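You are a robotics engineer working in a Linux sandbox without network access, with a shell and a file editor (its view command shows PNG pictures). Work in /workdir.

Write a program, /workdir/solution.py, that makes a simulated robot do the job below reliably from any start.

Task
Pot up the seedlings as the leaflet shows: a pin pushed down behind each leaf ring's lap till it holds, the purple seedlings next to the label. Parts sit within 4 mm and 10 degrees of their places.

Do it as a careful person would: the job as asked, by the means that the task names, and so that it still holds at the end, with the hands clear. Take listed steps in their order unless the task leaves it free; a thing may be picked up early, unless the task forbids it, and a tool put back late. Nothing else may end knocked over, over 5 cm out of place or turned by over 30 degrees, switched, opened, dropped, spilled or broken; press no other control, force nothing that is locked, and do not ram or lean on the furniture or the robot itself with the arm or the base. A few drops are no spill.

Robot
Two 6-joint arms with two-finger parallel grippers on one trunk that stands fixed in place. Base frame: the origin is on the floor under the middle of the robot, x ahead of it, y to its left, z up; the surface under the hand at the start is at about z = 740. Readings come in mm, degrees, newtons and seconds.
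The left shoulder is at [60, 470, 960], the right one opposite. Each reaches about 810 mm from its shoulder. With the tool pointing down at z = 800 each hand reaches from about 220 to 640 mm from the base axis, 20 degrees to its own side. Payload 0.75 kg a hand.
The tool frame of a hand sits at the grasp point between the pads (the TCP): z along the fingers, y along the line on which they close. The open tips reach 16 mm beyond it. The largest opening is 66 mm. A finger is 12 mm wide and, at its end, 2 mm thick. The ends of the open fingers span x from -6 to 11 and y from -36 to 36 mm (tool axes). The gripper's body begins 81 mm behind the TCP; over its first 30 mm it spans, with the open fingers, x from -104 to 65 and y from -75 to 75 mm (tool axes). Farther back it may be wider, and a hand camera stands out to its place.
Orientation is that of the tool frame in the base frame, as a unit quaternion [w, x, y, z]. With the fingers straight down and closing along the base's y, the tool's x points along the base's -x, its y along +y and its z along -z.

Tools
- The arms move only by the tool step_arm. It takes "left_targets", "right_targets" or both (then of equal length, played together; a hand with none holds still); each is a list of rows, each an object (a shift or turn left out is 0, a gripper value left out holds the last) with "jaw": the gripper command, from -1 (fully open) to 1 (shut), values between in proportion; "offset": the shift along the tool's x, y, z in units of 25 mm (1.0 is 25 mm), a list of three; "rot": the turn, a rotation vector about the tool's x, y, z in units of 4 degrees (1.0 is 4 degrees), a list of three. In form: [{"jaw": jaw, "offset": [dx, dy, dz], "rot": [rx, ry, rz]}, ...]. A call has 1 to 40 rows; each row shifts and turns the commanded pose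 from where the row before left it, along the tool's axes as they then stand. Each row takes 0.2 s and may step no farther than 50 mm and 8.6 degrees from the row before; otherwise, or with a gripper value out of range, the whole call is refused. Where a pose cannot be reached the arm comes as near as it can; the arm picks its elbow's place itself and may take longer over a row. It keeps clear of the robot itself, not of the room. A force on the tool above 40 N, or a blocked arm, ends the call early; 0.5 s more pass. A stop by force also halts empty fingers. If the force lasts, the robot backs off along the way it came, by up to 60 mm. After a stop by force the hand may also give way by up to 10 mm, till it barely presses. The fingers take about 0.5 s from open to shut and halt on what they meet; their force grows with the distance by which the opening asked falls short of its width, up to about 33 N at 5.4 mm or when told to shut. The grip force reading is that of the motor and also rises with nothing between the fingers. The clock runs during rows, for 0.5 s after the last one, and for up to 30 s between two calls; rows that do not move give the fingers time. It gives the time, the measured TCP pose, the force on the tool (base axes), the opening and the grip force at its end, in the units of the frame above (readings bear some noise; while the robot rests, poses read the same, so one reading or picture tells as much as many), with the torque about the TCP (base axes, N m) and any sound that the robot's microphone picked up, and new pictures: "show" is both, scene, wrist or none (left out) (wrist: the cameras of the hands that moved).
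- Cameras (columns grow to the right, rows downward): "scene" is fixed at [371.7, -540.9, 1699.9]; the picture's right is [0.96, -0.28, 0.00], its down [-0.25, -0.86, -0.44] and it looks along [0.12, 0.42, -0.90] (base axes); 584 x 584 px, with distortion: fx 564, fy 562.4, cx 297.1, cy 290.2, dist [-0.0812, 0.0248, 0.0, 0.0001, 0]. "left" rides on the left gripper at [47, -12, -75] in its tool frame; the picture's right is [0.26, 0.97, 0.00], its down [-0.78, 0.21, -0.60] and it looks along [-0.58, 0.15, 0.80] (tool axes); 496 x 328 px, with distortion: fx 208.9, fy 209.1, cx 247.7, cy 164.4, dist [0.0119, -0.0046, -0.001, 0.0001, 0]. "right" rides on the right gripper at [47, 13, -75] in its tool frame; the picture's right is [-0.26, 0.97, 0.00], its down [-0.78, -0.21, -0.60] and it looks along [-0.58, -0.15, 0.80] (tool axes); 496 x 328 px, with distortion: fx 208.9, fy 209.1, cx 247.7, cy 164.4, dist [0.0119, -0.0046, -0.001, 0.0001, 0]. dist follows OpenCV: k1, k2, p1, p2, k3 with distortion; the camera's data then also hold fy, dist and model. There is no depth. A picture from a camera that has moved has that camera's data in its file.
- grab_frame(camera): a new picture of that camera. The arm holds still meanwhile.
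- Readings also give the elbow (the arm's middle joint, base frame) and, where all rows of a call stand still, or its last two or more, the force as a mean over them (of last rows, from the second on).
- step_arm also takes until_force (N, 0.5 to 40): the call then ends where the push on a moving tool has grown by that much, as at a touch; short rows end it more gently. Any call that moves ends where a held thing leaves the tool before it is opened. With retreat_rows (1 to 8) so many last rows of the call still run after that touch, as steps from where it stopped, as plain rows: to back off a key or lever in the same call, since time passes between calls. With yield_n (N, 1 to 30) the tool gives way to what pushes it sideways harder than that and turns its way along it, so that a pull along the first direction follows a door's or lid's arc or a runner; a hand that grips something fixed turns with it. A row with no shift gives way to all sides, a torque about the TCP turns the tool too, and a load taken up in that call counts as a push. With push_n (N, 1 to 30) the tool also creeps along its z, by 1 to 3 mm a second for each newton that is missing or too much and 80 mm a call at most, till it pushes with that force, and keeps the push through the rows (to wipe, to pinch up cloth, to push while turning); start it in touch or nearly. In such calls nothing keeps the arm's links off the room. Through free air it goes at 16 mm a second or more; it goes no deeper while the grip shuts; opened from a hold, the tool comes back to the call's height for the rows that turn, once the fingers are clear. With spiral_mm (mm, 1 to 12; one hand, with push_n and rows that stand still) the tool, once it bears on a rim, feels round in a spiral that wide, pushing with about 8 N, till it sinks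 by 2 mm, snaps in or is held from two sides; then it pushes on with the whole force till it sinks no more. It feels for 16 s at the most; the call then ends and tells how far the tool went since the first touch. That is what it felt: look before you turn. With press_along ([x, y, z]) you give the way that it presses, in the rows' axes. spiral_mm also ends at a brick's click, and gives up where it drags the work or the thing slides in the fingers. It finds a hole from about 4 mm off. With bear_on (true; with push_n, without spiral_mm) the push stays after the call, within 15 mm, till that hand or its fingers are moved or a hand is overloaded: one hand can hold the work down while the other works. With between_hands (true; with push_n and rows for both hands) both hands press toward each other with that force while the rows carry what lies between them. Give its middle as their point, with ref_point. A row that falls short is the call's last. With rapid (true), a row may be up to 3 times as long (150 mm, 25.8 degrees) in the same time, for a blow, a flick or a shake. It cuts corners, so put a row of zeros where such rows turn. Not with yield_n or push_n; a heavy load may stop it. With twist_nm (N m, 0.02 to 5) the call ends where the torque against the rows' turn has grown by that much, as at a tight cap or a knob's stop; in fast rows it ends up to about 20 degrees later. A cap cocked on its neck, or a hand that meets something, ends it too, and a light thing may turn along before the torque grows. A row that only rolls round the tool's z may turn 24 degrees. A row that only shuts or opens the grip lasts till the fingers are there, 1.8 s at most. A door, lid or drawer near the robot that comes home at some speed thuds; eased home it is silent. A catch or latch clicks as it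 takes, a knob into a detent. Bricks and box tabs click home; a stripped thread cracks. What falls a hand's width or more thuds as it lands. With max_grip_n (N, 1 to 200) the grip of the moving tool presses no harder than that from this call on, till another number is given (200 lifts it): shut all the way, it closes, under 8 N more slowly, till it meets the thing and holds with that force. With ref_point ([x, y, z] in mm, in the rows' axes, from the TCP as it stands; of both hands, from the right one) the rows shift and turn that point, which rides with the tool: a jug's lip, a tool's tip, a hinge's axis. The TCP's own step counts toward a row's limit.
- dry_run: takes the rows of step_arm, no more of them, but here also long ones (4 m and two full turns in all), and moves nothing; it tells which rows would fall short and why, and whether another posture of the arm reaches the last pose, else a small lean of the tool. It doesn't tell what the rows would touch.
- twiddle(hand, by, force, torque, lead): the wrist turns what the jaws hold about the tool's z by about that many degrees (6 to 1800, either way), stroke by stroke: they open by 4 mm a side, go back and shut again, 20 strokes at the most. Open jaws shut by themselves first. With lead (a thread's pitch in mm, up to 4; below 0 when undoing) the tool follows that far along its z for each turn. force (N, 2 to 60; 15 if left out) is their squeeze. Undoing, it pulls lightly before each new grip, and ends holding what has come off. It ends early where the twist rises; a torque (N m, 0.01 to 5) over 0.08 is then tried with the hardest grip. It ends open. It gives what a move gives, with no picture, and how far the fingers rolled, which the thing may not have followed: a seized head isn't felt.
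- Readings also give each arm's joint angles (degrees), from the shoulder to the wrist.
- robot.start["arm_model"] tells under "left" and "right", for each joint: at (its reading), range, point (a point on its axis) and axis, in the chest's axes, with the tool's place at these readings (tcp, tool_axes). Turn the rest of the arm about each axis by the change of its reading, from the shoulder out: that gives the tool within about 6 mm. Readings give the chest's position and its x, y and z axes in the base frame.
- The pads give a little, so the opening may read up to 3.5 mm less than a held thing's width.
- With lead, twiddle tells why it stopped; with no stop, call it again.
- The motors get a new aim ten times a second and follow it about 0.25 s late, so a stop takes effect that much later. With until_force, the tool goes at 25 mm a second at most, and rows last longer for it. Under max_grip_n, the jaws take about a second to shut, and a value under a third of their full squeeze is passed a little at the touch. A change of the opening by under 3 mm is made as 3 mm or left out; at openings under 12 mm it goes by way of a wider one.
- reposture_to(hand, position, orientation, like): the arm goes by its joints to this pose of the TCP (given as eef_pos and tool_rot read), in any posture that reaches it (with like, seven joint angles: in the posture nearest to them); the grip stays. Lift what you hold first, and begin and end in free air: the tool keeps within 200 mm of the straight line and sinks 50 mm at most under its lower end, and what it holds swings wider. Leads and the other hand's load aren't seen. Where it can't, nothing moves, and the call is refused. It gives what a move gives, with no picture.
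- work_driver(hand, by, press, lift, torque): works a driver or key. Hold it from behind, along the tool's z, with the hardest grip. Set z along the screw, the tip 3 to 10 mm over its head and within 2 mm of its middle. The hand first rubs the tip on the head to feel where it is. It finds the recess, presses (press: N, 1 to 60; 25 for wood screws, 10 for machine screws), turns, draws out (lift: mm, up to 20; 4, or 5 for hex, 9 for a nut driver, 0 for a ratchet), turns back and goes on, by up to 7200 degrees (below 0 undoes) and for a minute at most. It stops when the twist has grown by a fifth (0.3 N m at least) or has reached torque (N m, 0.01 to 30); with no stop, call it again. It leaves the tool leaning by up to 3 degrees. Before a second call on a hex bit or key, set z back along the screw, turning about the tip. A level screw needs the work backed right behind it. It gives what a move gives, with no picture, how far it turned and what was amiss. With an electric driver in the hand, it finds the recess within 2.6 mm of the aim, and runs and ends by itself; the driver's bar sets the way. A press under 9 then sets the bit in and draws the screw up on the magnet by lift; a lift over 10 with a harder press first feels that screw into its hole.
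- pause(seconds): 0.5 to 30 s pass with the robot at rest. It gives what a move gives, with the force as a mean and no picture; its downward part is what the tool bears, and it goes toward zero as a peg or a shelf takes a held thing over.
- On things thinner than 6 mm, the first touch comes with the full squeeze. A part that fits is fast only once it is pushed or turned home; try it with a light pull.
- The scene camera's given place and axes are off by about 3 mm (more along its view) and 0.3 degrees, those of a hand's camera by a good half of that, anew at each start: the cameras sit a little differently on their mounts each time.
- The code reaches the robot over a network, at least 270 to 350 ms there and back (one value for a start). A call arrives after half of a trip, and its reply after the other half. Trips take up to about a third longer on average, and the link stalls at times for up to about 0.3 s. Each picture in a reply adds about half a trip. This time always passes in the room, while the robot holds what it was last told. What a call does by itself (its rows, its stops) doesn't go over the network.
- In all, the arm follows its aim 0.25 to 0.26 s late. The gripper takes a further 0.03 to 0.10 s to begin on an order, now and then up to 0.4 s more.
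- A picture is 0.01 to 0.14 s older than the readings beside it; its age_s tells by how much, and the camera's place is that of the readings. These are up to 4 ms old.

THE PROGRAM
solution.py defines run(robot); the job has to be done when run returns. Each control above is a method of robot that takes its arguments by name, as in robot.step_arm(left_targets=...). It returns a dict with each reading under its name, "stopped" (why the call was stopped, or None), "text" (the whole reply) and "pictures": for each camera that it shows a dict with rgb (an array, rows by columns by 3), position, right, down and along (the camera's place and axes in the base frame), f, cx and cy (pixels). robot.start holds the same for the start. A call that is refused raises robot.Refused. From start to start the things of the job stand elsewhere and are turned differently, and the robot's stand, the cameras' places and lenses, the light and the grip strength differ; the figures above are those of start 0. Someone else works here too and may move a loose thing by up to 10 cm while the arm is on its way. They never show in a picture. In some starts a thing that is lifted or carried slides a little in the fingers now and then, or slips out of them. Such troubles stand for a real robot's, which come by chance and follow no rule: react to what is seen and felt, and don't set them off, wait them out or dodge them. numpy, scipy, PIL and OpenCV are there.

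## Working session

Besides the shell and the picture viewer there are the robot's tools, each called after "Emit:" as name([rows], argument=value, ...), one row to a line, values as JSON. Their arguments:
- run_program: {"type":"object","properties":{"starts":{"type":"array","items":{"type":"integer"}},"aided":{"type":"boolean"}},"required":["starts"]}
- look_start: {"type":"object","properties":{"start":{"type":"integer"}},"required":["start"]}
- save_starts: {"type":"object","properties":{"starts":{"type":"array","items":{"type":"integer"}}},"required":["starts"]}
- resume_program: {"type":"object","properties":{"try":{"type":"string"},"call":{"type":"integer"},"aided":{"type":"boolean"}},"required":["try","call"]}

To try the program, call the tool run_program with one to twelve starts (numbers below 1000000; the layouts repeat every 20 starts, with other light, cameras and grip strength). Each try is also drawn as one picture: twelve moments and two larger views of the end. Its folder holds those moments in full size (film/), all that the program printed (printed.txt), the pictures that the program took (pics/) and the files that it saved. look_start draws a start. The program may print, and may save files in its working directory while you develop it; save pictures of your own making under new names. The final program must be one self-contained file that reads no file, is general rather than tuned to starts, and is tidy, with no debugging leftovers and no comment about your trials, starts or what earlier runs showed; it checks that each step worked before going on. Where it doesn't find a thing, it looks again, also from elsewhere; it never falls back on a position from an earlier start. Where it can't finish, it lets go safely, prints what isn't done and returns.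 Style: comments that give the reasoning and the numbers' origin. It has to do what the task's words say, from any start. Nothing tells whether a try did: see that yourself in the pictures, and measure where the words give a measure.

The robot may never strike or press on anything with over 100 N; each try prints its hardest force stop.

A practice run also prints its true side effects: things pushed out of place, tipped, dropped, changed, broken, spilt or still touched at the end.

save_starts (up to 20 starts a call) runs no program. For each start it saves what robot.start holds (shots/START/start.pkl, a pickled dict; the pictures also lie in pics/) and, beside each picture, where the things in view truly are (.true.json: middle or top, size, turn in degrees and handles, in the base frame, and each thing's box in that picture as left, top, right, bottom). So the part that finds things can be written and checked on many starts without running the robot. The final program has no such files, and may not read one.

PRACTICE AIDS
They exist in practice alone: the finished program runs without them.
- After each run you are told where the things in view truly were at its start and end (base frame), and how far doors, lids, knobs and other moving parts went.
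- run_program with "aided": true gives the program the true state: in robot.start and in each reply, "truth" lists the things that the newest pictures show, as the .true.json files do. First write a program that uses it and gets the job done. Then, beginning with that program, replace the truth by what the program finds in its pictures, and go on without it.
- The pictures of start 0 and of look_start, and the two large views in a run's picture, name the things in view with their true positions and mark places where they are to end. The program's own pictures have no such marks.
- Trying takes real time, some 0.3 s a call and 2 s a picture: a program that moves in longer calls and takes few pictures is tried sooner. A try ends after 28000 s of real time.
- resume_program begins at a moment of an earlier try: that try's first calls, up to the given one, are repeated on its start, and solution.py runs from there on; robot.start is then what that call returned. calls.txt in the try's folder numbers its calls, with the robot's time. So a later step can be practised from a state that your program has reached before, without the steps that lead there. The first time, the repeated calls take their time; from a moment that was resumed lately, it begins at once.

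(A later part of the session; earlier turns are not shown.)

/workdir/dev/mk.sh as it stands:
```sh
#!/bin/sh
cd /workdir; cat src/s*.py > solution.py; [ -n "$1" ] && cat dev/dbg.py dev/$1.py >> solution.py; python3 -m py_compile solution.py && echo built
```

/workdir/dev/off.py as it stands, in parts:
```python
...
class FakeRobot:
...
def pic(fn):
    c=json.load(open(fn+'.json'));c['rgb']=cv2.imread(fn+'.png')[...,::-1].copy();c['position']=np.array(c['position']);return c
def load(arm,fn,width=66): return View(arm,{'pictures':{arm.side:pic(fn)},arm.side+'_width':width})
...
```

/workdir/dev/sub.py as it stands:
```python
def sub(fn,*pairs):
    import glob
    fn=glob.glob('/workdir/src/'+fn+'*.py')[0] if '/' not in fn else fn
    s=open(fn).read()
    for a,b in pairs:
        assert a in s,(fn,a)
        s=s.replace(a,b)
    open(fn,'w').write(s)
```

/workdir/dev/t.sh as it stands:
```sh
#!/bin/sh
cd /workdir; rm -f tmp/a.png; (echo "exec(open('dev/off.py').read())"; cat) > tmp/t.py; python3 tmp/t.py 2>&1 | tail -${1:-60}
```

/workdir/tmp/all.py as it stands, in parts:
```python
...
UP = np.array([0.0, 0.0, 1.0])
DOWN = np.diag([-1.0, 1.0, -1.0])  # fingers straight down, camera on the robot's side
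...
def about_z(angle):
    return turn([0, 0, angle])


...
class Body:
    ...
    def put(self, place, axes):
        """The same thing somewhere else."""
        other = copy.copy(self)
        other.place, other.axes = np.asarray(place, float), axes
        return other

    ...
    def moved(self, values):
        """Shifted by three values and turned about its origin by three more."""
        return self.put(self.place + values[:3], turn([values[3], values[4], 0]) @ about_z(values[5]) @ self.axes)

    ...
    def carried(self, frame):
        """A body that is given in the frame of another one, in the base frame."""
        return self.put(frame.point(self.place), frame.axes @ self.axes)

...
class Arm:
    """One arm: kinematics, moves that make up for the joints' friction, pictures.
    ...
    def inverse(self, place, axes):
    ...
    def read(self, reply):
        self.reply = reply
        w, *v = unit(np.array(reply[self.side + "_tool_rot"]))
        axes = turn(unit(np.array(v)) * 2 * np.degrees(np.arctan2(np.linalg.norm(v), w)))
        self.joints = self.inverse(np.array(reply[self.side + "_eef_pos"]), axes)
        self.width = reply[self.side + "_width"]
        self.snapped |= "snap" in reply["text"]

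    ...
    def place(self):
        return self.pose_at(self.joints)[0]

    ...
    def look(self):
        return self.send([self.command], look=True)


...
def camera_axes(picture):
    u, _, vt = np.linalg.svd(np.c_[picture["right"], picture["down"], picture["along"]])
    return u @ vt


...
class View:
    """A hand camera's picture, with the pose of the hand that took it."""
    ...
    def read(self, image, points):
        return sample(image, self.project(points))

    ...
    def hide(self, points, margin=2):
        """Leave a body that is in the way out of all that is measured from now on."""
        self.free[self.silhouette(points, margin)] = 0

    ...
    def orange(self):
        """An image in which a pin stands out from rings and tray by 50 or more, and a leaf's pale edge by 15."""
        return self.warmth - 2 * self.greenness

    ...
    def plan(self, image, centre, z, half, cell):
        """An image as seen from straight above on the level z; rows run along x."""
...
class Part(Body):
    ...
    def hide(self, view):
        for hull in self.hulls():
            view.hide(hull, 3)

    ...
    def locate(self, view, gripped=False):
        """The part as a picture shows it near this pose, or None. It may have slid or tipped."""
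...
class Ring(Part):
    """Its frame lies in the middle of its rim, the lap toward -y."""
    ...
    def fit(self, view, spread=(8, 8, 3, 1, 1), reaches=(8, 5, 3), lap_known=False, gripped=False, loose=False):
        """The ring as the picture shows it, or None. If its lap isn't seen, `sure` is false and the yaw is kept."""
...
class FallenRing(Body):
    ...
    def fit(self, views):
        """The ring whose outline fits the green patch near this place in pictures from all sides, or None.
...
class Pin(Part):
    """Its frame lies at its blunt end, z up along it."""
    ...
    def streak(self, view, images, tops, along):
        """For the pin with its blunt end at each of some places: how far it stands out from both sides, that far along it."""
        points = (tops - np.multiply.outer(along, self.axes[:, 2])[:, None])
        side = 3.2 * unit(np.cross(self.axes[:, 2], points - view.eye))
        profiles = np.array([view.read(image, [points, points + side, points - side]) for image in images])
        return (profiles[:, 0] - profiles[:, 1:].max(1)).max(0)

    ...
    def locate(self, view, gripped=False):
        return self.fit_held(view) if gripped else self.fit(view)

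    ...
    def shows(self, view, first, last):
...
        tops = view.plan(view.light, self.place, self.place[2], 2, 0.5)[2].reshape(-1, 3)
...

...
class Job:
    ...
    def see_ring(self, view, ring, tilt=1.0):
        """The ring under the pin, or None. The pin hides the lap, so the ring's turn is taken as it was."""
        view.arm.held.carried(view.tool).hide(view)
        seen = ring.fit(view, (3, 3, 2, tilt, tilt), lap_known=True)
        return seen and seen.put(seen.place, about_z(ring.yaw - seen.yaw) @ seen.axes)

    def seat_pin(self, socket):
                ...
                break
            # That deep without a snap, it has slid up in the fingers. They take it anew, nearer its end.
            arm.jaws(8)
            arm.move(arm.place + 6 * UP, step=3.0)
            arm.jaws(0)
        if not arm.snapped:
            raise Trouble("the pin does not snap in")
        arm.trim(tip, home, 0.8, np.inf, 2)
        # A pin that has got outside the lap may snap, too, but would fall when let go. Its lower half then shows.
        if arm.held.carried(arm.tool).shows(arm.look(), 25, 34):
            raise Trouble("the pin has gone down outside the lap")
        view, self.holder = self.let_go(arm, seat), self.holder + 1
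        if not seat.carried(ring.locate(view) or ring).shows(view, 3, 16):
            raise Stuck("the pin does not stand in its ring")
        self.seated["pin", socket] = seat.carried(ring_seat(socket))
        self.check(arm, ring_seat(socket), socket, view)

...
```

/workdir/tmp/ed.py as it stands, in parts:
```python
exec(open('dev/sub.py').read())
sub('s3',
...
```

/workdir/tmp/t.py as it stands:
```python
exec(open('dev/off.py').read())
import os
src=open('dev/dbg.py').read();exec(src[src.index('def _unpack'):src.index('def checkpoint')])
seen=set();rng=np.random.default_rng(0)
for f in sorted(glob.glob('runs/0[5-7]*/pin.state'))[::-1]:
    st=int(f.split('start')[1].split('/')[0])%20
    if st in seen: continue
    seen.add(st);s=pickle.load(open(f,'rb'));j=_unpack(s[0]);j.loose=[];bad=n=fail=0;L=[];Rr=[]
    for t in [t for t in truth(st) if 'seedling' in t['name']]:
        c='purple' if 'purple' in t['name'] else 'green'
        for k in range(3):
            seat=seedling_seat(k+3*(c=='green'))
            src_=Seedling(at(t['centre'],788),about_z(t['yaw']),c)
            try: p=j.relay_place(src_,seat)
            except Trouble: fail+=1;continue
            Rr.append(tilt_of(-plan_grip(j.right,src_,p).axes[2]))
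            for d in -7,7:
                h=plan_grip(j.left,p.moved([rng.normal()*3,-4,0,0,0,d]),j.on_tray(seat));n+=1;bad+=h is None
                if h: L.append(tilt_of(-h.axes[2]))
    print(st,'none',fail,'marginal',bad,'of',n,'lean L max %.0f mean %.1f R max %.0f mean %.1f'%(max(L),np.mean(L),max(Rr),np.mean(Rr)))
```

```bash
cd /workdir && cat runs/094_start102/printed.txt
```

```text
pin 5: the pin has gone down outside the lap
pin 5: the ring sits 15.3 mm and 4 degrees off
ring 5: the ring is no longer where it was
ring 5: no ring is seen
ring 5: no ring is seen
ring 5: no ring is seen
ring 5: no ring is seen
ring 5: no ring is seen
Giving up: no ring is seen
Not done: ring 5, pin 5, pin 6, seedling 1, seedling 2, seedling 3, seedling 4, seedling 5, seedling 6, label 1, last look 1
```

```bash
cd /workdir && ls runs/094_start102/pics/*.png | sed 's/.*\///;s/.png//;s/_left/L/;s/_right/R/' | awk '$1+0>150 && $1+0<360' | tr '\n' ' '; cat src/s6*.py
```

```text
158L 159L 163L 165L 181L 182L 183L 190L 191L 207L 214L 216L 217L 223L 224L 238L 244L 246L 247L 254L 255L 263L 269L 271L 272L 278L 279L 305L 315L 317L 318L 324L 325L 342L 352L 353L 354L 355L 356L 357L class Pin(Part):
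    """Its frame lies at its blunt end, z up along it."""

    NAME, HEIGHT, RADIUS, PERIOD = "pin", 40.0, 1.5, 1
    IN_HAND = np.array([4.0, 0.0, 7.0])  # the pads hold its last 9 mm; 18 stay above the ring
    FACINGS = (165, 150, 135)  # the lap beside it, so the camera sees best where the pocket is narrow
    OPENING, GRIP, CARRY = 24.0, (0.0, 200), 865.0  # to be pushed home, it needs the hardest grip
    LOOK, HOVERS = 35.0, (54.0, 30.0)
    DEPTH = 22.0  # of its point under the ring's rim when it snaps in

    def hulls(self):
        return [self.point(np.r_[circle((0, 0, 0), 2, 6), circle((0, 0, -self.HEIGHT), 2, 6)])]

    def streak(self, view, images, tops, along):
        """For the pin with its blunt end at each of some places: how far it stands out from both sides, that far along it."""
        points = (tops - np.multiply.outer(along, self.axes[:, 2])[:, None])
        side = 3.2 * unit(np.cross(self.axes[:, 2], points - view.eye))
        profiles = np.array([view.read(image, [points, points + side, points - side]) for image in images])
        return (profiles[:, 0] - profiles[:, 1:].max(1)).max(0)

    def fit(self, view):
        """The pin in its holder, or None: a streak that is brighter or yellower than wood, and ends at the right height."""
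        images = [cv2.GaussianBlur(view.rgb @ np.float32(mix), (0, 0), 0.5) / view.around
                  for mix in ([0.2, 0.2, 0.2], [0.65, 0.35, -0.8])]
        tops = view.plan(view.light, self.place, self.place[2], 9, 0.5)[2].reshape(-1, 3)
        shaft, beyond = (self.streak(view, images, tops, along) for along in (np.linspace(1, 15, 6), [-3, -6]))
        score = (shaft.mean(0) - beyond.clip(0).mean(0)) * view.sees(tops)
        return self.put(tops[score.argmax()], self.axes) if score.max() > 5 else None  # bare wood gives 3, a pin 9 or more

    def locate(self, view, gripped=False):
        return self.fit_held(view) if gripped else self.fit(view)

    def fit_held(self, view):
        """The pin in the hand, from where its streak ends and the outline there. None if it isn't seen.

        One picture can't tell how far it sticks out, so that is taken as it was.
        """
        held = self.within(view.tool)
        image = 0.7 * view.warmth - 0.6 * view.greenness + 0.4 * view.light  # pale orange against tray, mat and leaf

        def body(values):
            top = held.place + [0, values[2] - held.place[1], 0]
            up = unit(top - [*values[:2], held.foot[2]])
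            front = unit(np.cross(held.axes[:, 1], up))
            return held.put(top, np.c_[front, np.cross(up, front), up]).carried(view.tool)

        def outline(values):
            pin, curves = body(values), []
            side = unit(np.cross(pin.axes[:, 2], pin.place - view.eye))
            for sign, kind in (-1, "rise"), (1, "fall"):
                shaft, neck, point = (pin.foot + up * pin.axes[:, 2] + sign * radius * side
                                      for up, radius in ((20, self.RADIUS), (7, self.RADIUS), (0, 0.2)))
                curves += [Curve(line(a, b, 8), image, kind, 8, view.whole) for a, b in ((shaft, neck), (neck, point))]
            return curves

        # Light and shade change along the pin, so any clear streak counts the same.
        feet = np.array([[x, y, held.foot[2]] for x in np.arange(-6, 22, 0.5) for y in np.arange(-3, 3.1, 0.5)])
        tops = view.tool.point(feet - held.foot + held.place)
        shaft, beyond = (np.tanh(self.streak(view, [image], tops, self.HEIGHT + along).clip(0) / 30).mean(0)
                         for along in (np.linspace(-13, -3, 5), np.linspace(1, 9, 5)))
        x, y, _ = feet[(shaft - beyond).argmax()]
        fit = Fit(view, outline, [x, y, y], [1, 1, 1], (2, 1.5, 1.5))
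        pin = body(fit.values)
        pin.match = fit
        return pin if fit.share > 0.5 and (shaft - beyond).max() > 0.4 else None

    def shows(self, view, first, last):
        """Whether the stretch between two distances from its blunt end is seen, within 2 mm of this pose."""
        tops = view.plan(view.light, self.place, self.place[2], 2, 0.5)[2].reshape(-1, 3)
        return self.streak(view, [view.orange()], tops, np.linspace(first, last, 6)).mean(0).max() > 40

    @classmethod
    def bearing_in(cls, ring, view):
        """How many degrees from the ring's pocket a pin rises above its rim; 0 if none is seen."""
        angles = np.arange(-30, 31)
        mouths = ring.point([about_z(angle) @ ring.POCKET for angle in angles])
        score = cls(ring.place, ring.axes).streak(view, [view.orange()], mouths, [0, -2, -4, -6]).mean(0)
        return angles[score.argmax()] if score.max() > 30 else 0
```

```bash
cd /workdir && python3 - <<'E'
import cv2,numpy as np
ims=[]
for n in (254,255,263,269,271, 278,279,305,315,317, 324,325,342,352,353, 354,355,356,357,358):
    im=cv2.imread(f'runs/094_start102/pics/{n}_left.png')
    if im is None: im=np.zeros((328,496,3),np.uint8)
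    im=cv2.resize(im[25:185,175:305],None,fx=2,fy=2,interpolation=cv2.INTER_CUBIC) if n<354 else cv2.resize(im[:320,110:370],(260,320))
    cv2.putText(im,str(n),(3,14),0,.5,(0,255,255));ims.append(im)
cv2.imwrite('tmp/a.png',np.vstack([np.hstack(ims[i:i+5]) for i in range(0,15,5)]))
E
```

```text
[ WARN:0@0.101] global loadsave.cpp:275 findDecoder imread_('runs/094_start102/pics/358_left.png'): can't open/read file: check file path/integrity
```

View /workdir/tmp/a.png

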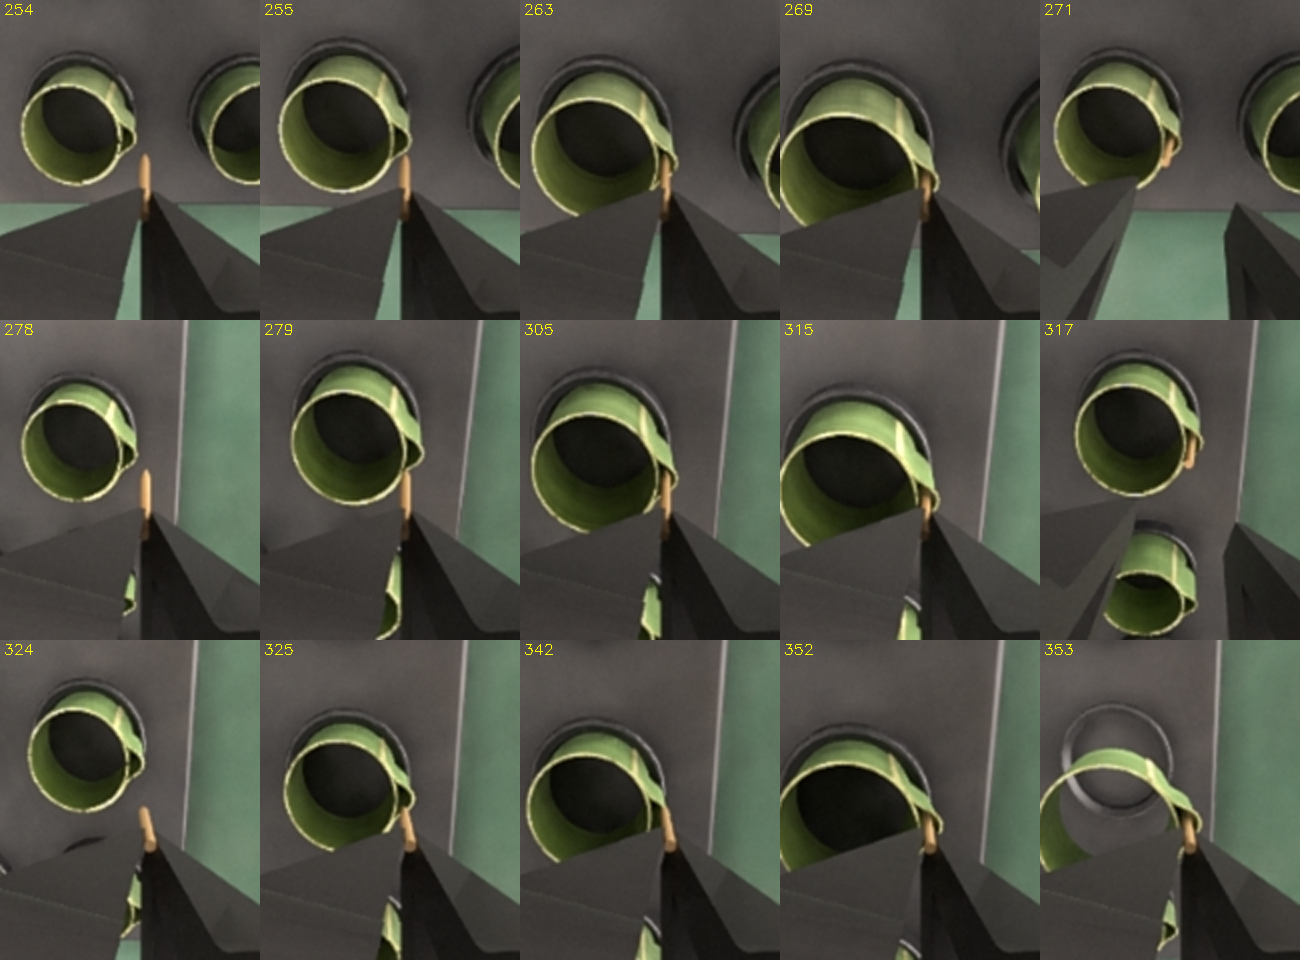

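```bash
cd /workdir && grep "SHOWS 25" runs/08*/dbg.txt | awk '{printf "%s %s %s; ", substr($1,6,11),$3,$4}'; echo; for r in runs/079*; do echo $r $(cat $r/printed.txt | head -3 | cut -c1-80); done; cat runs/08[0-3]*/printed.txt | head
```

```text
083_start94 11 7; 083_start94 13 13; 083_start94 -4 19; 083_start94 19 25; 083_start94 9 31; 083_start94 6 37; 
runs/079_start84 All six seedlings are potted up, and the label is in.
runs/079_start85 pin 1: the pin has missed the gap behind the lap All six seedlings are potted up, and the label is in.
runs/079_start87 All six seedlings are potted up, and the label is in.
runs/079_start90 ring 2: the ring is no longer in the hand ring 6: the fingers have missed the ring ring 6: the ring is no longer where it was
runs/079_start94 ring 3: the ring is no longer where it was All six seedlings are potted up, and the label is in.
runs/079_start95 pin 2: the pin has missed the gap behind the lap All six seedlings are potted up, and the label is in.
runs/079_start96 All six seedlings are potted up, and the label is in.
runs/079_start97 ring 2: the ring is no longer in the hand pin 1: the pin has missed the gap behind the lap All six seedlings are potted up, and the label is in.
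runs/079_start98 All six seedlings are potted up, and the label is in.
runs/079_start99 ring 1: the ring is no longer where it was All six seedlings are potted up, and the label is in.
pin 3: the ring sits 1.2 mm and 6 degrees off
0 [270.5, 29.0, 818.2] 1.3 [1.8, -2.2, -1.6] 0, 1.0, 0.0], [0.0, 0.0, 1.0]] [('ring', [269.0, 2.0, 773.0], 7), (' pin', [267.0, 25.0, 787.0], 2)]
1 [271.3, 27.7, 818.2] 24.3 [3.6, -6.9, -1.4] 0, 1.0, 0.0], [0.0, 0.0, 1.0]] [('ring', [269.0, 4.0, 771.0], 0), (' pin', [249.0, 42.0, 755.0], 90)]
2 [271.3, 27.7, 818.2] 24.3 [3.9, -7.0, -1.3] 0, 1.0, 0.0], [0.0, 0.0, 1.0]] [('ring', [269.0, 4.0, 771.0], 0), (' pin', [249.0, 42.0, 755.0], 90)]
```

```bash
cd /workdir && ls runs/08[0-2]*/*.pkl; cat runs/094_start102/pics/352_left.json | head -c 700; echo; cat >> dev/off.py <<'E'
def raw(run,n,side='left',width=1.2):
    """a view from a clean run's picture, with the nominal calibration"""
    c=pic(f'/workdir/runs/{run}/pics/{n:03d}_{side}');arm=Arm(FakeRobot(int(run.split('start')[1])),side)
    axes=camera_axes(c)@arm.mount_axes.T;arm.joints=arm.inverse(c['position']-axes@arm.mount,axes);arm.width=width;arm.reply={'pictures':{side:c}};v=View(arm);v.n=n;return v
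E
cat > tmp/shows.py <<'E'
seat=Pin(Ring.POCKET + (Pin.HEIGHT - Pin.DEPTH) * UP, np.eye(3))
def score(pin,view,a,b):
    tops=view.plan(view.light,pin.place,pin.place[2],2,0.5)[2].reshape(-1,3)
    return round(float(pin.streak(view,[view.orange()],tops,np.linspace(a,b,6)).mean(0).max()))
def test(v):
    held=Pin(Pin.IN_HAND,DOWN);pin=held.carried(v.tool);pin.hide(v)
    r0=Ring(pin.foot+22*UP-about_z(-179)@Ring.POCKET,about_z(-179))
    r=r0.fit(v,(5,5,4,4,4),lap_known=True) or r0.locate(v)
    if not r: return None
    r=r.put(r.place,about_z(-179-r.yaw)@r.axes);v.ring=r
    return [score(seat.moved([0,-d,0,0,0,0]).carried(r),v,a,b) for d in (2,3) for a,b in((25,34),(27,36))]
if __name__=='__main__':
  import os
  P=[]
  for run in ['082_start90','094_start102']+['084_start%d'%k for k in range(100,110)]+['083_start94']:
    N=sorted(int(f.split('/')[-1][:3]) for f in glob.glob(f'runs/{run}/pics/*_left.png'))
    z={n:json.load(open(f'runs/{run}/pics/{n:03d}_left.json'))['position'][2] for n in N}
    if run[:3]=='082': sel=N[-1:]
    else: sel=[N[i] for i in range(3,len(N)-1) if z[N[i-3]]-10>z[N[i-2]]>z[N[i-1]]+4>z[N[i]]+10 and z[N[i]]<893 and N[i-2]==N[i-3]+1]
    print(run,[(n,test(raw(run,n))) for n in sel])
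E
dev/t.sh < tmp/shows.py
```

```text
runs/080_start90/log.pkl
runs/082_start90/v.pkl
{"position": [343.4, 127.4, 889.0], "right": [-0.0705, 0.9974, 0.0191], "down": [0.8482, 0.0499, 0.5273], "along": [0.525, 0.0533, -0.8495], "f": 208.9, "cx": 247.7, "cy": 164.4, "fy": 209.1, "dist": [0.0119, -0.0046, -0.001, 0.0001, 0], "model": "radial", "age_s": 0.1}
082_start90 [(260, [59, 74, 105, 103])]
094_start102 [(147, [11, 11, 11, 7]), (214, [40, 19, 32, 15]), (244, [38, 23, 28, 17]), (269, [36, 23, 26, 19]), (315, [41, 24, 25, 14]), (352, [-1, 0, 0, 0])]
084_start100 [(153, None), (265, [2, -1, 1, -1]), (306, [0, -4, -3, -3]), (342, [8, -4, -4, -4])]
084_start101 [(137, None), (179, None), (255, [20, 4, 9, 4]), (319, [4, 0, 4, 5]), (351, [42, 27, 30, 19]), (392, [36, 21, 11, 3])]
084_start102 [(119, [24, 20, 11, 10]), (146, [10, 9, 5, 0])]
084_start103 [(205, [23, 8, 20, 5]), (247, [31, 23, 27, 19]), (272, [16, 11, 16, 11]), (346, [0, 0, -1, -1])]
084_start104 [(219, [13, -2, 11, -2]), (266, [13, 0, 13, -1]), (291, [5, 0, 0, -3]), (397, [34, 22, 32, 18])]
084_start105 [(105, [15, 15, 15, 15]), (155, None), (269, [7, 1, 1, 1]), (309, [5, -2, -1, -1]), (345, [30, 11, 18, 5]), (375, [17, 2, 11, -1])]
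084_start106 [(171, [11, 4, 7, 3]), (215, [46, 33, 42, 29]), (249, [51, 42, 50, 42]), (277, [26, 9, 11, 4]), (315, [40, 40, 40, 40]), (350, [32, 23, 32, 23]), (378, [22, 7, 6, 5])]
084_start107 [(184, None), (248, [28, 13, 16, 3]), (283, [33, 20, 27, 17]), (317, [15, 4, 5, 1]), (362, [19, 6, 13, 3]), (404, [13, -1, 0, -1]), (436, [28, 12, 12, 0])]
084_start108 [(150, None), (211, [35, 18, 30, 15]), (242, [9, -1, 7, -2]), (276, [12, 3, 0, -1]), (354, [41, 22, 34, 19]), (381, [11, -3, 8, -3])]
084_start109 [(77, None), (189, [4, 2, 3, 2]), (254, [8, -2, -1, -1]), (283, [30, 15, 23, 10]), (314, [0, 1, 1, 1]), (389, [28, 16, 16, 10])]
083_start94 [(228, [22, 6, 8, 1]), (263, [8, 0, -1, -1]), (328, [9, 0, -1, 0]), (363, [9, -1, 4, 0]), (392, [20, 4, 13, 1])]
```

```bash
cd /workdir && python3 - <<'E'
exec(open('dev/sub.py').read())
sub('s9',('''        # A pin that has got outside the lap may snap, too, but would fall when let go. Its lower half then shows.
        if arm.held.carried(arm.tool).shows(arm.look(), 25, 34):
''','''        # A pin that has got outside the lap may snap, too, but would fall when let go. Its lower
        # half then shows, whether its place is reckoned from the fingers or from the ring.
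        view = arm.look()
        outside = seat.moved([0, -3, 0, 0, 0, 0]).carried(self.see_ring(view, ring, 4.0) or ring)
        if arm.held.carried(view.tool).shows(view, 25, 34) and outside.shows(view, 27, 36):
'''))
E
dev/mk.sh; mkdir -p tmp/src_ctx14a; cp src/* tmp/src_ctx14a/
```

```text
built
```

Emit:
run_program(starts=[110,111,112,113,114,115,116,117,118,119])

```text
start 110: the program ran to its end; ended at 1165 s after 475 calls; force stops 0; side effects: none; picture: runs/095_start110/film.png
truly, at the start (base frame, mm): black potting tray middle [408.0, 19.0, 757.0], turned -91.0 degrees; rolled leaf ring middle [282.0, 391.0, 765.0], turned -81.0 degrees; green plug seedling middle [281.0, -239.0, 789.0], turned -83.0 degrees; rolled leaf ring middle [274.0, 316.0, 765.0], turned -136.0 degrees; green plug seedling middle [405.0, -305.0, 789.0], turned -83.0 degrees; rolled leaf ring middle [365.0, 380.0, 765.0], turned -36.0 degrees; green plug seedling middle [287.0, -411.0, 789.0], turned -171.0 degrees; rolled leaf ring middle [356.0, 305.0, 765.0], turned -91.0 degrees; purple plug seedling middle [395.0, -225.0, 789.0], turned -83.0 degrees; rolled leaf ring middle [447.0, 374.0, 765.0], turned -116.0 degrees; purple plug seedling middle [291.0, -319.0, 789.0], turned -83.0 degrees; rolled leaf ring middle [439.0, 294.0, 765.0], turned -61.0 degrees; purple plug seedling middle [415.0, -384.0, 789.0], turned -83.0 degrees; yellow row label middle [493.0, -273.0, 789.0], turned -83.0 degrees; palm rib pin middle [268.0, 237.0, 768.0], turned 174.0 degrees; palm rib pin middle [311.0, 232.0, 768.0], turned 174.0 degrees
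truly, at the end (base frame, mm): black potting tray middle [340.0, 27.0, 757.0], turned -179.0 degrees; rolled leaf ring middle [409.0, 75.0, 771.0], turned -179.0 degrees; green plug seedling middle [281.0, -239.0, 789.0], turned -83.0 degrees; rolled leaf ring middle [338.0, 74.0, 771.0], turned -177.0 degrees; green plug seedling middle [405.0, -305.0, 789.0], turned -83.0 degrees; rolled leaf ring middle [410.0, 6.0, 771.0], turned -178.0 degrees; green plug seedling middle [287.0, -411.0, 789.0], turned -171.0 degrees; rolled leaf ring middle [271.0, 4.0, 771.0], turned -178.0 degrees; purple plug seedling middle [271.0, 2.0, 795.0], turned -178.0 degrees; rolled leaf ring middle [269.0, 72.0, 771.0], turned -177.0 degrees; purple plug seedling middle [255.0, -132.0, 758.0], turned -176.0 degrees; rolled leaf ring middle [341.0, 5.0, 771.0], turned -173.0 degrees; purple plug seedling middle [341.0, 2.0, 795.0], turned -178.0 degrees; yellow row label middle [493.0, -273.0, 789.0], turned -83.0 degrees; palm rib pin middle [409.0, 23.0, 786.0], turned -141.0 degrees; palm rib pin middle [408.0, 93.0, 786.0], turned -153.0 degrees
pin 2: the pin has missed the gap behind the lap
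seedling 3: the seedling is not seen where it was set down
seedling 3: no seedling is seen
seedling 3: the left arm stopped: out of reach
seedling 3: the left arm stopped: out of reach
seedling 3: the left arm stopped: out of reach
seedling 3: the left arm stopped: out of reach
Giving up: the left arm stopped: out of reach
Not done: seedling 3, seedling 4, seedling 5, seedling 6, label 1, last look 1

start 111: the program ran to its end; ended at 1508 s after 582 calls; force stops 0; side effects: none; picture: runs/095_start111/film.png
truly, at the start (base frame, mm): black potting tray middle [437.0, -2.0, 757.0], turned -97.0 degrees; rolled leaf ring middle [326.0, 367.0, 765.0], turned -75.0 degrees; green plug seedling middle [336.0, -233.0, 789.0], turned -80.0 degrees; rolled leaf ring middle [326.0, 291.0, 765.0], turned -130.0 degrees; green plug seedling middle [464.0, -291.0, 789.0], turned -80.0 degrees; rolled leaf ring middle [410.0, 365.0, 765.0], turned -30.0 degrees; green plug seedling middle [365.0, -391.0, 789.0], turned -80.0 degrees; rolled leaf ring middle [409.0, 289.0, 765.0], turned -85.0 degrees; purple plug seedling middle [449.0, -213.0, 789.0], turned -80.0 degrees; rolled leaf ring middle [492.0, 368.0, 765.0], turned -110.0 degrees; purple plug seedling middle [351.0, -312.0, 789.0], turned -80.0 degrees; rolled leaf ring middle [492.0, 288.0, 765.0], turned -55.0 degrees; purple plug seedling middle [478.0, -370.0, 789.0], turned -80.0 degrees; yellow row label middle [549.0, -255.0, 789.0], turned -80.0 degrees; palm rib pin middle [329.0, 212.0, 768.0], turned 180.0 degrees; parts board middle [434.0, -297.0, 754.0], turned -80.0 degrees
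truly, at the end (base frame, mm): black potting tray middle [379.0, 68.0, 757.0], turned -179.0 degrees; rolled leaf ring middle [448.0, 117.0, 771.0], turned -177.0 degrees; green plug seedling middle [448.0, 114.0, 795.0], turned -179.0 degrees; rolled leaf ring middle [377.0, 115.0, 771.0], turned -179.0 degrees; green plug seedling middle [308.0, 113.0, 795.0], turned -178.0 degrees; rolled leaf ring middle [379.0, 45.0, 771.0], turned -179.0 degrees; green plug seedling middle [378.0, 113.0, 795.0], turned -179.0 degrees; rolled leaf ring middle [309.0, 46.0, 771.0], turned -180.0 degrees; purple plug seedling middle [448.0, 45.0, 795.0], turned 180.0 degrees; rolled leaf ring middle [309.0, 116.0, 771.0], turned -180.0 degrees; purple plug seedling middle [309.0, 43.0, 795.0], turned -178.0 degrees; rolled leaf ring middle [449.0, 48.0, 771.0], turned 179.0 degrees; purple plug seedling middle [380.0, 42.0, 795.0], turned -178.0 degrees; yellow row label middle [380.0, -5.0, 795.0], turned 1.0 degrees; palm rib pin middle [378.0, 63.0, 788.0], turned -134.0 degrees; palm rib pin middle [449.0, 66.0, 786.0], turned -141.0 degrees
All six seedlings are potted up, and the label is in.

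start 112: the program ran to its end; ended at 832 s after 345 calls; force stops 0; side effects: none; picture: runs/095_start112/film.png
truly, at the start (base frame, mm): black potting tray middle [480.0, 97.0, 757.0], turned -74.0 degrees; rolled leaf ring middle [366.0, 470.0, 765.0], turned -74.0 degrees; green plug seedling middle [386.0, -106.0, 789.0], turned 162.0 degrees; rolled leaf ring middle [368.0, 394.0, 765.0], turned -129.0 degrees; green plug seedling middle [507.0, -204.0, 789.0], turned -94.0 degrees; rolled leaf ring middle [451.0, 469.0, 765.0], turned -29.0 degrees; green plug seedling middle [386.0, -275.0, 789.0], turned -94.0 degrees; rolled leaf ring middle [450.0, 393.0, 765.0], turned -84.0 degrees; purple plug seedling middle [513.0, -124.0, 789.0], turned -94.0 degrees; rolled leaf ring middle [532.0, 473.0, 765.0], turned -109.0 degrees; purple plug seedling middle [392.0, -196.0, 789.0], turned -94.0 degrees; rolled leaf ring middle [533.0, 392.0, 765.0], turned -54.0 degrees; purple plug seedling middle [501.0, -284.0, 789.0], turned -94.0 degrees; yellow row label middle [599.0, -191.0, 789.0], turned -94.0 degrees; palm rib pin middle [371.0, 315.0, 768.0], turned -179.0 degrees; palm rib pin middle [415.0, 315.0, 768.0], turned -179.0 degrees
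truly, at the end (base frame, mm): black potting tray middle [433.0, 103.0, 757.0], turned -180.0 degrees; rolled leaf ring middle [503.0, 152.0, 771.0], turned 180.0 degrees; green plug seedling middle [386.0, -106.0, 789.0], turned 162.0 degrees; rolled leaf ring middle [433.0, 150.0, 771.0], turned -178.0 degrees; green plug seedling middle [507.0, -204.0, 789.0], turned -94.0 degrees; rolled leaf ring middle [433.0, 80.0, 771.0], turned 179.0 degrees; green plug seedling middle [386.0, -275.0, 789.0], turned -94.0 degrees; rolled leaf ring middle [364.0, 81.0, 771.0], turned -177.0 degrees; purple plug seedling middle [513.0, -124.0, 789.0], turned -94.0 degrees; rolled leaf ring middle [363.0, 151.0, 771.0], turned 175.0 degrees; purple plug seedling middle [392.0, -196.0, 789.0], turned -94.0 degrees; rolled leaf ring middle [504.0, 80.0, 771.0], turned -180.0 degrees; purple plug seedling middle [501.0, -284.0, 789.0], turned -94.0 degrees; yellow row label middle [599.0, -191.0, 789.0], turned -94.0 degrees; palm rib pin middle [504.0, 98.0, 787.0], turned -153.0 degrees; palm rib pin middle [503.0, 170.0, 786.0], turned -161.0 degrees
ring 2: the ring is no longer in the hand
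ring 4: the fingers have missed the ring
ring 4: the ring is no longer where it was
pin 6: the pin does not stand in its ring
Giving up: the pin does not stand in its ring
Not done: pin 6, seedling 1, seedling 2, seedling 3, seedling 4, seedling 5, seedling 6, label 1, last look 1

start 113: the program ran to its end; ended at 1550 s after 596 calls; force stops 0; side effects: none; picture: runs/095_start113/film.png
truly, at the start (base frame, mm): black potting tray middle [473.0, -17.0, 757.0], turned -76.0 degrees; rolled leaf ring middle [385.0, 361.0, 765.0], turned -78.0 degrees; green plug seedling middle [388.0, -249.0, 789.0], turned 59.0 degrees; rolled leaf ring middle [381.0, 285.0, 765.0], turned -133.0 degrees; green plug seedling middle [501.0, -313.0, 789.0], turned -89.0 degrees; rolled leaf ring middle [469.0, 355.0, 765.0], turned -33.0 degrees; green plug seedling middle [387.0, -395.0, 789.0], turned -89.0 degrees; rolled leaf ring middle [464.0, 279.0, 765.0], turned -88.0 degrees; purple plug seedling middle [499.0, -233.0, 789.0], turned -89.0 degrees; rolled leaf ring middle [551.0, 354.0, 765.0], turned -113.0 degrees; purple plug seedling middle [386.0, -315.0, 789.0], turned -89.0 degrees; rolled leaf ring middle [547.0, 273.0, 765.0], turned -58.0 degrees; purple plug seedling middle [502.0, -393.0, 789.0], turned -89.0 degrees; yellow row label middle [591.0, -292.0, 789.0], turned -89.0 degrees; parts board middle [471.0, -314.0, 754.0], turned -89.0 degrees; parts board middle [501.0, 285.0, 786.0], turned -93.0 degrees
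truly, at the end (base frame, mm): black potting tray middle [431.0, 59.0, 757.0], turned -178.0 degrees; rolled leaf ring middle [502.0, 40.0, 771.0], turned 180.0 degrees; green plug seedling middle [499.0, 107.0, 795.0], turned -177.0 degrees; rolled leaf ring middle [499.0, 109.0, 771.0], turned -178.0 degrees; green plug seedling middle [360.0, 100.0, 795.0], turned -178.0 degrees; rolled leaf ring middle [431.0, 37.0, 771.0], turned -179.0 degrees; green plug seedling middle [429.0, 104.0, 795.0], turned -176.0 degrees; rolled leaf ring middle [361.0, 34.0, 771.0], turned -173.0 degrees; purple plug seedling middle [432.0, 36.0, 795.0], turned -178.0 degrees; rolled leaf ring middle [428.0, 106.0, 771.0], turned -175.0 degrees; purple plug seedling middle [502.0, 36.0, 795.0], turned -178.0 degrees; rolled leaf ring middle [360.0, 103.0, 771.0], turned -178.0 degrees; purple plug seedling middle [361.0, 33.0, 795.0], turned -178.0 degrees; yellow row label middle [434.0, -16.0, 795.0], turned 1.0 degrees; palm rib pin middle [431.0, 55.0, 786.0], turned -141.0 degrees; palm rib pin middle [498.0, 127.0, 787.0], turned -154.0 degrees
ring 1: the ring is no longer where it was
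pin 5: the pin has missed the gap behind the lap
All six seedlings are potted up, and the label is in.

start 114: the program ran to its end; ended at 1562 s after 590 calls; force stops 0; side effects: none; picture: runs/095_start114/film.png
truly, at the start (base frame, mm): black potting tray middle [512.0, 27.0, 757.0], turned -100.0 degrees; rolled leaf ring middle [399.0, 456.0, 765.0], turned -88.0 degrees; green plug seedling middle [378.0, -175.0, 789.0], turned 160.0 degrees; rolled leaf ring middle [382.0, 382.0, 765.0], turned -143.0 degrees; green plug seedling middle [510.0, -245.0, 789.0], turned -90.0 degrees; rolled leaf ring middle [481.0, 435.0, 765.0], turned -43.0 degrees; green plug seedling middle [395.0, -325.0, 789.0], turned -90.0 degrees; rolled leaf ring middle [462.0, 361.0, 765.0], turned -98.0 degrees; purple plug seedling middle [510.0, -177.0, 789.0], turned -150.0 degrees; rolled leaf ring middle [561.0, 420.0, 765.0], turned -123.0 degrees; purple plug seedling middle [394.0, -263.0, 789.0], turned 152.0 degrees; rolled leaf ring middle [543.0, 341.0, 765.0], turned -68.0 degrees; purple plug seedling middle [510.0, -325.0, 789.0], turned -90.0 degrees; yellow row label middle [601.0, -225.0, 789.0], turned -90.0 degrees; parts board middle [480.0, -245.0, 754.0], turned -90.0 degrees; parts board middle [500.0, 361.0, 786.0], turned -103.0 degrees
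truly, at the end (base frame, mm): black potting tray middle [432.0, 109.0, 757.0], turned -179.0 degrees; rolled leaf ring middle [362.0, 156.0, 771.0], turned -177.0 degrees; green plug seedling middle [433.0, 155.0, 795.0], turned -178.0 degrees; rolled leaf ring middle [501.0, 157.0, 771.0], turned -174.0 degrees; green plug seedling middle [363.0, 154.0, 795.0], turned -179.0 degrees; rolled leaf ring middle [432.0, 87.0, 771.0], turned -178.0 degrees; green plug seedling middle [503.0, 155.0, 795.0], turned -178.0 degrees; rolled leaf ring middle [363.0, 86.0, 771.0], turned -176.0 degrees; purple plug seedling middle [433.0, 85.0, 795.0], turned -179.0 degrees; rolled leaf ring middle [432.0, 158.0, 771.0], turned -178.0 degrees; purple plug seedling middle [363.0, 84.0, 795.0], turned -179.0 degrees; rolled leaf ring middle [502.0, 88.0, 771.0], turned -180.0 degrees; purple plug seedling middle [503.0, 85.0, 795.0], turned -180.0 degrees; yellow row label middle [432.0, 34.0, 795.0], turned 0.0 degrees; palm rib pin middle [431.0, 105.0, 786.0], turned -160.0 degrees; palm rib pin middle [499.0, 175.0, 786.0], turned -160.0 degrees
All six seedlings are potted up, and the label is in.

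start 115: the program ran to its end; ended at 1546 s after 598 calls; force stops 0; side effects: none; picture: runs/095_start115/film.png
truly, at the start (base frame, mm): black potting tray middle [456.0, 43.0, 757.0], turned -99.0 degrees; rolled leaf ring middle [320.0, 426.0, 765.0], turned -75.0 degrees; green plug seedling middle [334.0, -195.0, 789.0], turned -84.0 degrees; rolled leaf ring middle [321.0, 351.0, 765.0], turned -130.0 degrees; green plug seedling middle [456.0, -263.0, 789.0], turned -84.0 degrees; rolled leaf ring middle [405.0, 425.0, 765.0], turned -30.0 degrees; green plug seedling middle [350.0, -354.0, 789.0], turned -84.0 degrees; rolled leaf ring middle [403.0, 349.0, 765.0], turned -85.0 degrees; purple plug seedling middle [448.0, -183.0, 789.0], turned -84.0 degrees; rolled leaf ring middle [486.0, 427.0, 765.0], turned -110.0 degrees; purple plug seedling middle [342.0, -275.0, 789.0], turned -84.0 degrees; rolled leaf ring middle [486.0, 347.0, 765.0], turned -55.0 degrees; purple plug seedling middle [464.0, -343.0, 789.0], turned -84.0 degrees; yellow row label middle [544.0, -234.0, 789.0], turned -84.0 degrees; parts board middle [426.0, -266.0, 754.0], turned -84.0 degrees; seed cloth middle [626.0, -451.0, 764.0], its own corners [[527.0, -431.0, 754.0], [601.0, -459.0, 741.0], [719.0, -468.0, 741.0], [619.0, -410.0, 778.0]], 14% lying open
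truly, at the end (base frame, mm): black potting tray middle [390.0, 76.0, 757.0], turned -178.0 degrees; rolled leaf ring middle [458.0, 125.0, 771.0], turned -177.0 degrees; green plug seedling middle [389.0, 121.0, 795.0], turned -177.0 degrees; rolled leaf ring middle [387.0, 122.0, 771.0], turned -172.0 degrees; green plug seedling middle [319.0, 118.0, 795.0], turned -176.0 degrees; rolled leaf ring middle [391.0, 54.0, 771.0], turned -179.0 degrees; green plug seedling middle [457.0, 123.0, 795.0], turned -176.0 degrees; rolled leaf ring middle [321.0, 51.0, 771.0], turned -177.0 degrees; purple plug seedling middle [391.0, 50.0, 795.0], turned -176.0 degrees; rolled leaf ring middle [319.0, 121.0, 771.0], turned -177.0 degrees; purple plug seedling middle [462.0, 52.0, 795.0], turned -176.0 degrees; rolled leaf ring middle [462.0, 56.0, 771.0], turned -178.0 degrees; purple plug seedling middle [322.0, 48.0, 795.0], turned -176.0 degrees; yellow row label middle [392.0, 2.0, 795.0], turned 2.0 degrees; palm rib pin middle [391.0, 72.0, 787.0], turned -140.0 degrees; palm rib pin middle [461.0, 74.0, 786.0], turned -142.0 degrees
All six seedlings are potted up, and the label is in.

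start 116: the program ran to its end; ended at 1562 s after 571 calls; force stops 0; side effects: none; picture: runs/095_start116/film.png
truly, at the start (base frame, mm): black potting tray middle [536.0, 40.0, 757.0], turned -103.0 degrees; rolled leaf ring middle [423.0, 410.0, 765.0], turned -77.0 degrees; green plug seedling middle [423.0, -177.0, 789.0], turned -137.0 degrees; rolled leaf ring middle [420.0, 334.0, 765.0], turned -132.0 degrees; green plug seedling middle [553.0, -241.0, 789.0], turned -86.0 degrees; rolled leaf ring middle [507.0, 405.0, 765.0], turned -32.0 degrees; green plug seedling middle [444.0, -328.0, 789.0], turned -86.0 degrees; rolled leaf ring middle [503.0, 329.0, 765.0], turned -87.0 degrees; purple plug seedling middle [548.0, -161.0, 789.0], turned -86.0 degrees; rolled leaf ring middle [589.0, 405.0, 765.0], turned -112.0 degrees; purple plug seedling middle [439.0, -248.0, 789.0], turned -86.0 degrees; rolled leaf ring middle [586.0, 325.0, 765.0], turned -57.0 degrees; purple plug seedling middle [559.0, -321.0, 789.0], turned -86.0 degrees; yellow row label middle [643.0, -215.0, 789.0], turned -86.0 degrees; parts board middle [523.0, -243.0, 754.0], turned -86.0 degrees; parts board middle [540.0, 336.0, 786.0], turned -92.0 degrees
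truly, at the end (base frame, mm): black potting tray middle [475.0, 106.0, 757.0], turned -179.0 degrees; rolled leaf ring middle [546.0, 155.0, 771.0], turned -178.0 degrees; green plug seedling middle [547.0, 153.0, 795.0], turned 179.0 degrees; rolled leaf ring middle [474.0, 153.0, 771.0], turned 179.0 degrees; green plug seedling middle [404.0, 151.0, 795.0], turned -178.0 degrees; rolled leaf ring middle [476.0, 85.0, 771.0], turned 178.0 degrees; green plug seedling middle [475.0, 150.0, 795.0], turned -178.0 degrees; rolled leaf ring middle [406.0, 82.0, 771.0], turned -179.0 degrees; purple plug seedling middle [476.0, 82.0, 795.0], turned -177.0 degrees; rolled leaf ring middle [545.0, 85.0, 771.0], turned -176.0 degrees; purple plug seedling middle [546.0, 83.0, 795.0], turned -178.0 degrees; rolled leaf ring middle [403.0, 152.0, 771.0], turned -177.0 degrees; purple plug seedling middle [406.0, 80.0, 795.0], turned -178.0 degrees; yellow row label middle [479.0, 32.0, 795.0], turned 2.0 degrees; palm rib pin middle [476.0, 103.0, 786.0], turned -148.0 degrees; palm rib pin middle [544.0, 103.0, 786.0], turned -157.0 degrees
ring 1: the ring is no longer in the hand
All six seedlings are potted up, and the label is in.

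start 117: the program ran to its end; ended at 1434 s after 543 calls; force stops 0; side effects: none; picture: runs/095_start117/film.png
truly, at the start (base frame, mm): black potting tray middle [440.0, 36.0, 757.0], turned -89.0 degrees; rolled leaf ring middle [309.0, 425.0, 765.0], turned -72.0 degrees; green plug seedling middle [346.0, -155.0, 789.0], turned -97.0 degrees; rolled leaf ring middle [314.0, 350.0, 765.0], turned -127.0 degrees; green plug seedling middle [450.0, -249.0, 789.0], turned -97.0 degrees; rolled leaf ring middle [393.0, 429.0, 765.0], turned -27.0 degrees; green plug seedling middle [326.0, -314.0, 789.0], turned -97.0 degrees; rolled leaf ring middle [396.0, 353.0, 765.0], turned -82.0 degrees; purple plug seedling middle [460.0, -170.0, 789.0], turned -97.0 degrees; rolled leaf ring middle [474.0, 437.0, 765.0], turned -107.0 degrees; purple plug seedling middle [336.0, -235.0, 789.0], turned -97.0 degrees; rolled leaf ring middle [479.0, 357.0, 765.0], turned -52.0 degrees; purple plug seedling middle [440.0, -328.0, 789.0], turned -97.0 degrees; yellow row label middle [543.0, -240.0, 789.0], turned -97.0 degrees; palm rib pin middle [321.0, 271.0, 768.0], turned -177.0 degrees; palm rib pin middle [365.0, 274.0, 768.0], turned -177.0 degrees
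truly, at the end (base frame, mm): black potting tray middle [385.0, 69.0, 757.0], turned -178.0 degrees; rolled leaf ring middle [453.0, 120.0, 771.0], turned -173.0 degrees; green plug seedling middle [453.0, 118.0, 795.0], turned -177.0 degrees; rolled leaf ring middle [382.0, 116.0, 771.0], turned -178.0 degrees; green plug seedling middle [314.0, 112.0, 795.0], turned -177.0 degrees; rolled leaf ring middle [385.0, 46.0, 771.0], turned 179.0 degrees; green plug seedling middle [383.0, 115.0, 795.0], turned -178.0 degrees; rolled leaf ring middle [316.0, 45.0, 771.0], turned -177.0 degrees; purple plug seedling middle [386.0, 45.0, 795.0], turned -178.0 degrees; rolled leaf ring middle [313.0, 115.0, 771.0], turned 180.0 degrees; purple plug seedling middle [456.0, 47.0, 795.0], turned -178.0 degrees; rolled leaf ring middle [455.0, 49.0, 771.0], turned -176.0 degrees; purple plug seedling middle [316.0, 42.0, 795.0], turned -177.0 degrees; yellow row label middle [388.0, -5.0, 795.0], turned 2.0 degrees; palm rib pin middle [385.0, 64.0, 787.0], turned -135.0 degrees; palm rib pin middle [454.0, 67.0, 786.0], turned -142.0 degrees
All six seedlings are potted up, and the label is in.

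start 118: the program ran to its end; ended at 1692 s after 601 calls; force stops 0; side effects: none; picture: runs/095_start118/film.png
truly, at the start (base frame, mm): black potting tray middle [425.0, 86.0, 757.0], turned -109.0 degrees; rolled leaf ring middle [318.0, 469.0, 765.0], turned -67.0 degrees; green plug seedling middle [334.0, -134.0, 789.0], turned -86.0 degrees; rolled leaf ring middle [328.0, 394.0, 765.0], turned -122.0 degrees; green plug seedling middle [454.0, -206.0, 789.0], turned -86.0 degrees; rolled leaf ring middle [401.0, 479.0, 765.0], turned -22.0 degrees; green plug seedling middle [345.0, -293.0, 789.0], turned -86.0 degrees; rolled leaf ring middle [410.0, 403.0, 765.0], turned -77.0 degrees; purple plug seedling middle [449.0, -126.0, 789.0], turned -86.0 degrees; rolled leaf ring middle [494.0, 494.0, 765.0], turned -117.0 degrees; purple plug seedling middle [339.0, -214.0, 789.0], turned -86.0 degrees; rolled leaf ring middle [493.0, 414.0, 765.0], turned -47.0 degrees; purple plug seedling middle [459.0, -286.0, 789.0], turned -86.0 degrees; yellow row label middle [543.0, -180.0, 789.0], turned -86.0 degrees; parts board middle [424.0, -208.0, 754.0], turned -86.0 degrees; seed cloth middle [627.0, -400.0, 764.0], its own corners [[528.0, -381.0, 754.0], [602.0, -409.0, 741.0], [719.0, -418.0, 741.0], [619.0, -360.0, 778.0]], 14% lying open
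truly, at the end (base frame, mm): black potting tray middle [388.0, 73.0, 757.0], turned -177.0 degrees; rolled leaf ring middle [386.0, 121.0, 771.0], turned -174.0 degrees; green plug seedling middle [456.0, 122.0, 795.0], turned -177.0 degrees; rolled leaf ring middle [316.0, 117.0, 771.0], turned -173.0 degrees; green plug seedling middle [317.0, 114.0, 795.0], turned -176.0 degrees; rolled leaf ring middle [389.0, 50.0, 771.0], turned -175.0 degrees; green plug seedling middle [386.0, 118.0, 795.0], turned -177.0 degrees; rolled leaf ring middle [320.0, 48.0, 771.0], turned -173.0 degrees; purple plug seedling middle [391.0, 47.0, 795.0], turned -177.0 degrees; rolled leaf ring middle [456.0, 124.0, 771.0], turned -176.0 degrees; purple plug seedling middle [459.0, 51.0, 795.0], turned -176.0 degrees; rolled leaf ring middle [459.0, 54.0, 771.0], turned -177.0 degrees; purple plug seedling middle [320.0, 46.0, 795.0], turned -176.0 degrees; yellow row label middle [391.0, -3.0, 795.0], turned 3.0 degrees; palm rib pin middle [387.0, 68.0, 786.0], turned -138.0 degrees; palm rib pin middle [458.0, 72.0, 786.0], turned -141.0 degrees
ring 4: the ring is no longer in the hand
All six seedlings are potted up, and the label is in.

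start 119: the program ran to its end; ended at 1465 s after 537 calls; force stops 0; side effects: none; picture: runs/095_start119/film.png
truly, at the start (base frame, mm): black potting tray middle [455.0, 57.0, 757.0], turned -96.0 degrees; rolled leaf ring middle [310.0, 404.0, 765.0], turned -75.0 degrees; green plug seedling middle [332.0, -169.0, 789.0], turned 108.0 degrees; rolled leaf ring middle [307.0, 335.0, 765.0], turned 91.0 degrees; green plug seedling middle [459.0, -248.0, 789.0], turned -90.0 degrees; rolled leaf ring middle [394.0, 403.0, 765.0], turned -30.0 degrees; green plug seedling middle [345.0, -329.0, 789.0], turned -90.0 degrees; rolled leaf ring middle [392.0, 327.0, 765.0], turned -85.0 degrees; purple plug seedling middle [459.0, -168.0, 789.0], turned -90.0 degrees; rolled leaf ring middle [476.0, 406.0, 765.0], turned -110.0 degrees; purple plug seedling middle [344.0, -249.0, 789.0], turned -90.0 degrees; rolled leaf ring middle [476.0, 326.0, 765.0], turned -55.0 degrees; purple plug seedling middle [460.0, -328.0, 789.0], turned -90.0 degrees; yellow row label middle [550.0, -227.0, 789.0], turned -90.0 degrees; palm rib pin middle [313.0, 249.0, 768.0], turned -180.0 degrees; parts board middle [429.0, -248.0, 754.0], turned -90.0 degrees
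truly, at the end (base frame, mm): black potting tray middle [382.0, 66.0, 757.0], turned -179.0 degrees; rolled leaf ring middle [452.0, 114.0, 771.0], turned -177.0 degrees; green plug seedling middle [453.0, 112.0, 795.0], turned -176.0 degrees; rolled leaf ring middle [382.0, 114.0, 771.0], turned -178.0 degrees; green plug seedling middle [313.0, 110.0, 795.0], turned -178.0 degrees; rolled leaf ring middle [383.0, 44.0, 771.0], turned -180.0 degrees; green plug seedling middle [382.0, 110.0, 795.0], turned -178.0 degrees; rolled leaf ring middle [313.0, 43.0, 771.0], turned -180.0 degrees; purple plug seedling middle [383.0, 42.0, 795.0], turned -178.0 degrees; rolled leaf ring middle [312.0, 112.0, 771.0], turned -178.0 degrees; purple plug seedling middle [453.0, 42.0, 795.0], turned -179.0 degrees; rolled leaf ring middle [453.0, 44.0, 771.0], turned -176.0 degrees; purple plug seedling middle [313.0, 40.0, 795.0], turned 180.0 degrees; yellow row label middle [384.0, -8.0, 795.0], turned 1.0 degrees; palm rib pin middle [383.0, 62.0, 786.0], turned -137.0 degrees; palm rib pin middle [452.0, 62.0, 786.0], turned -139.0 degrees
All six seedlings are potted up, and the label is in.
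```

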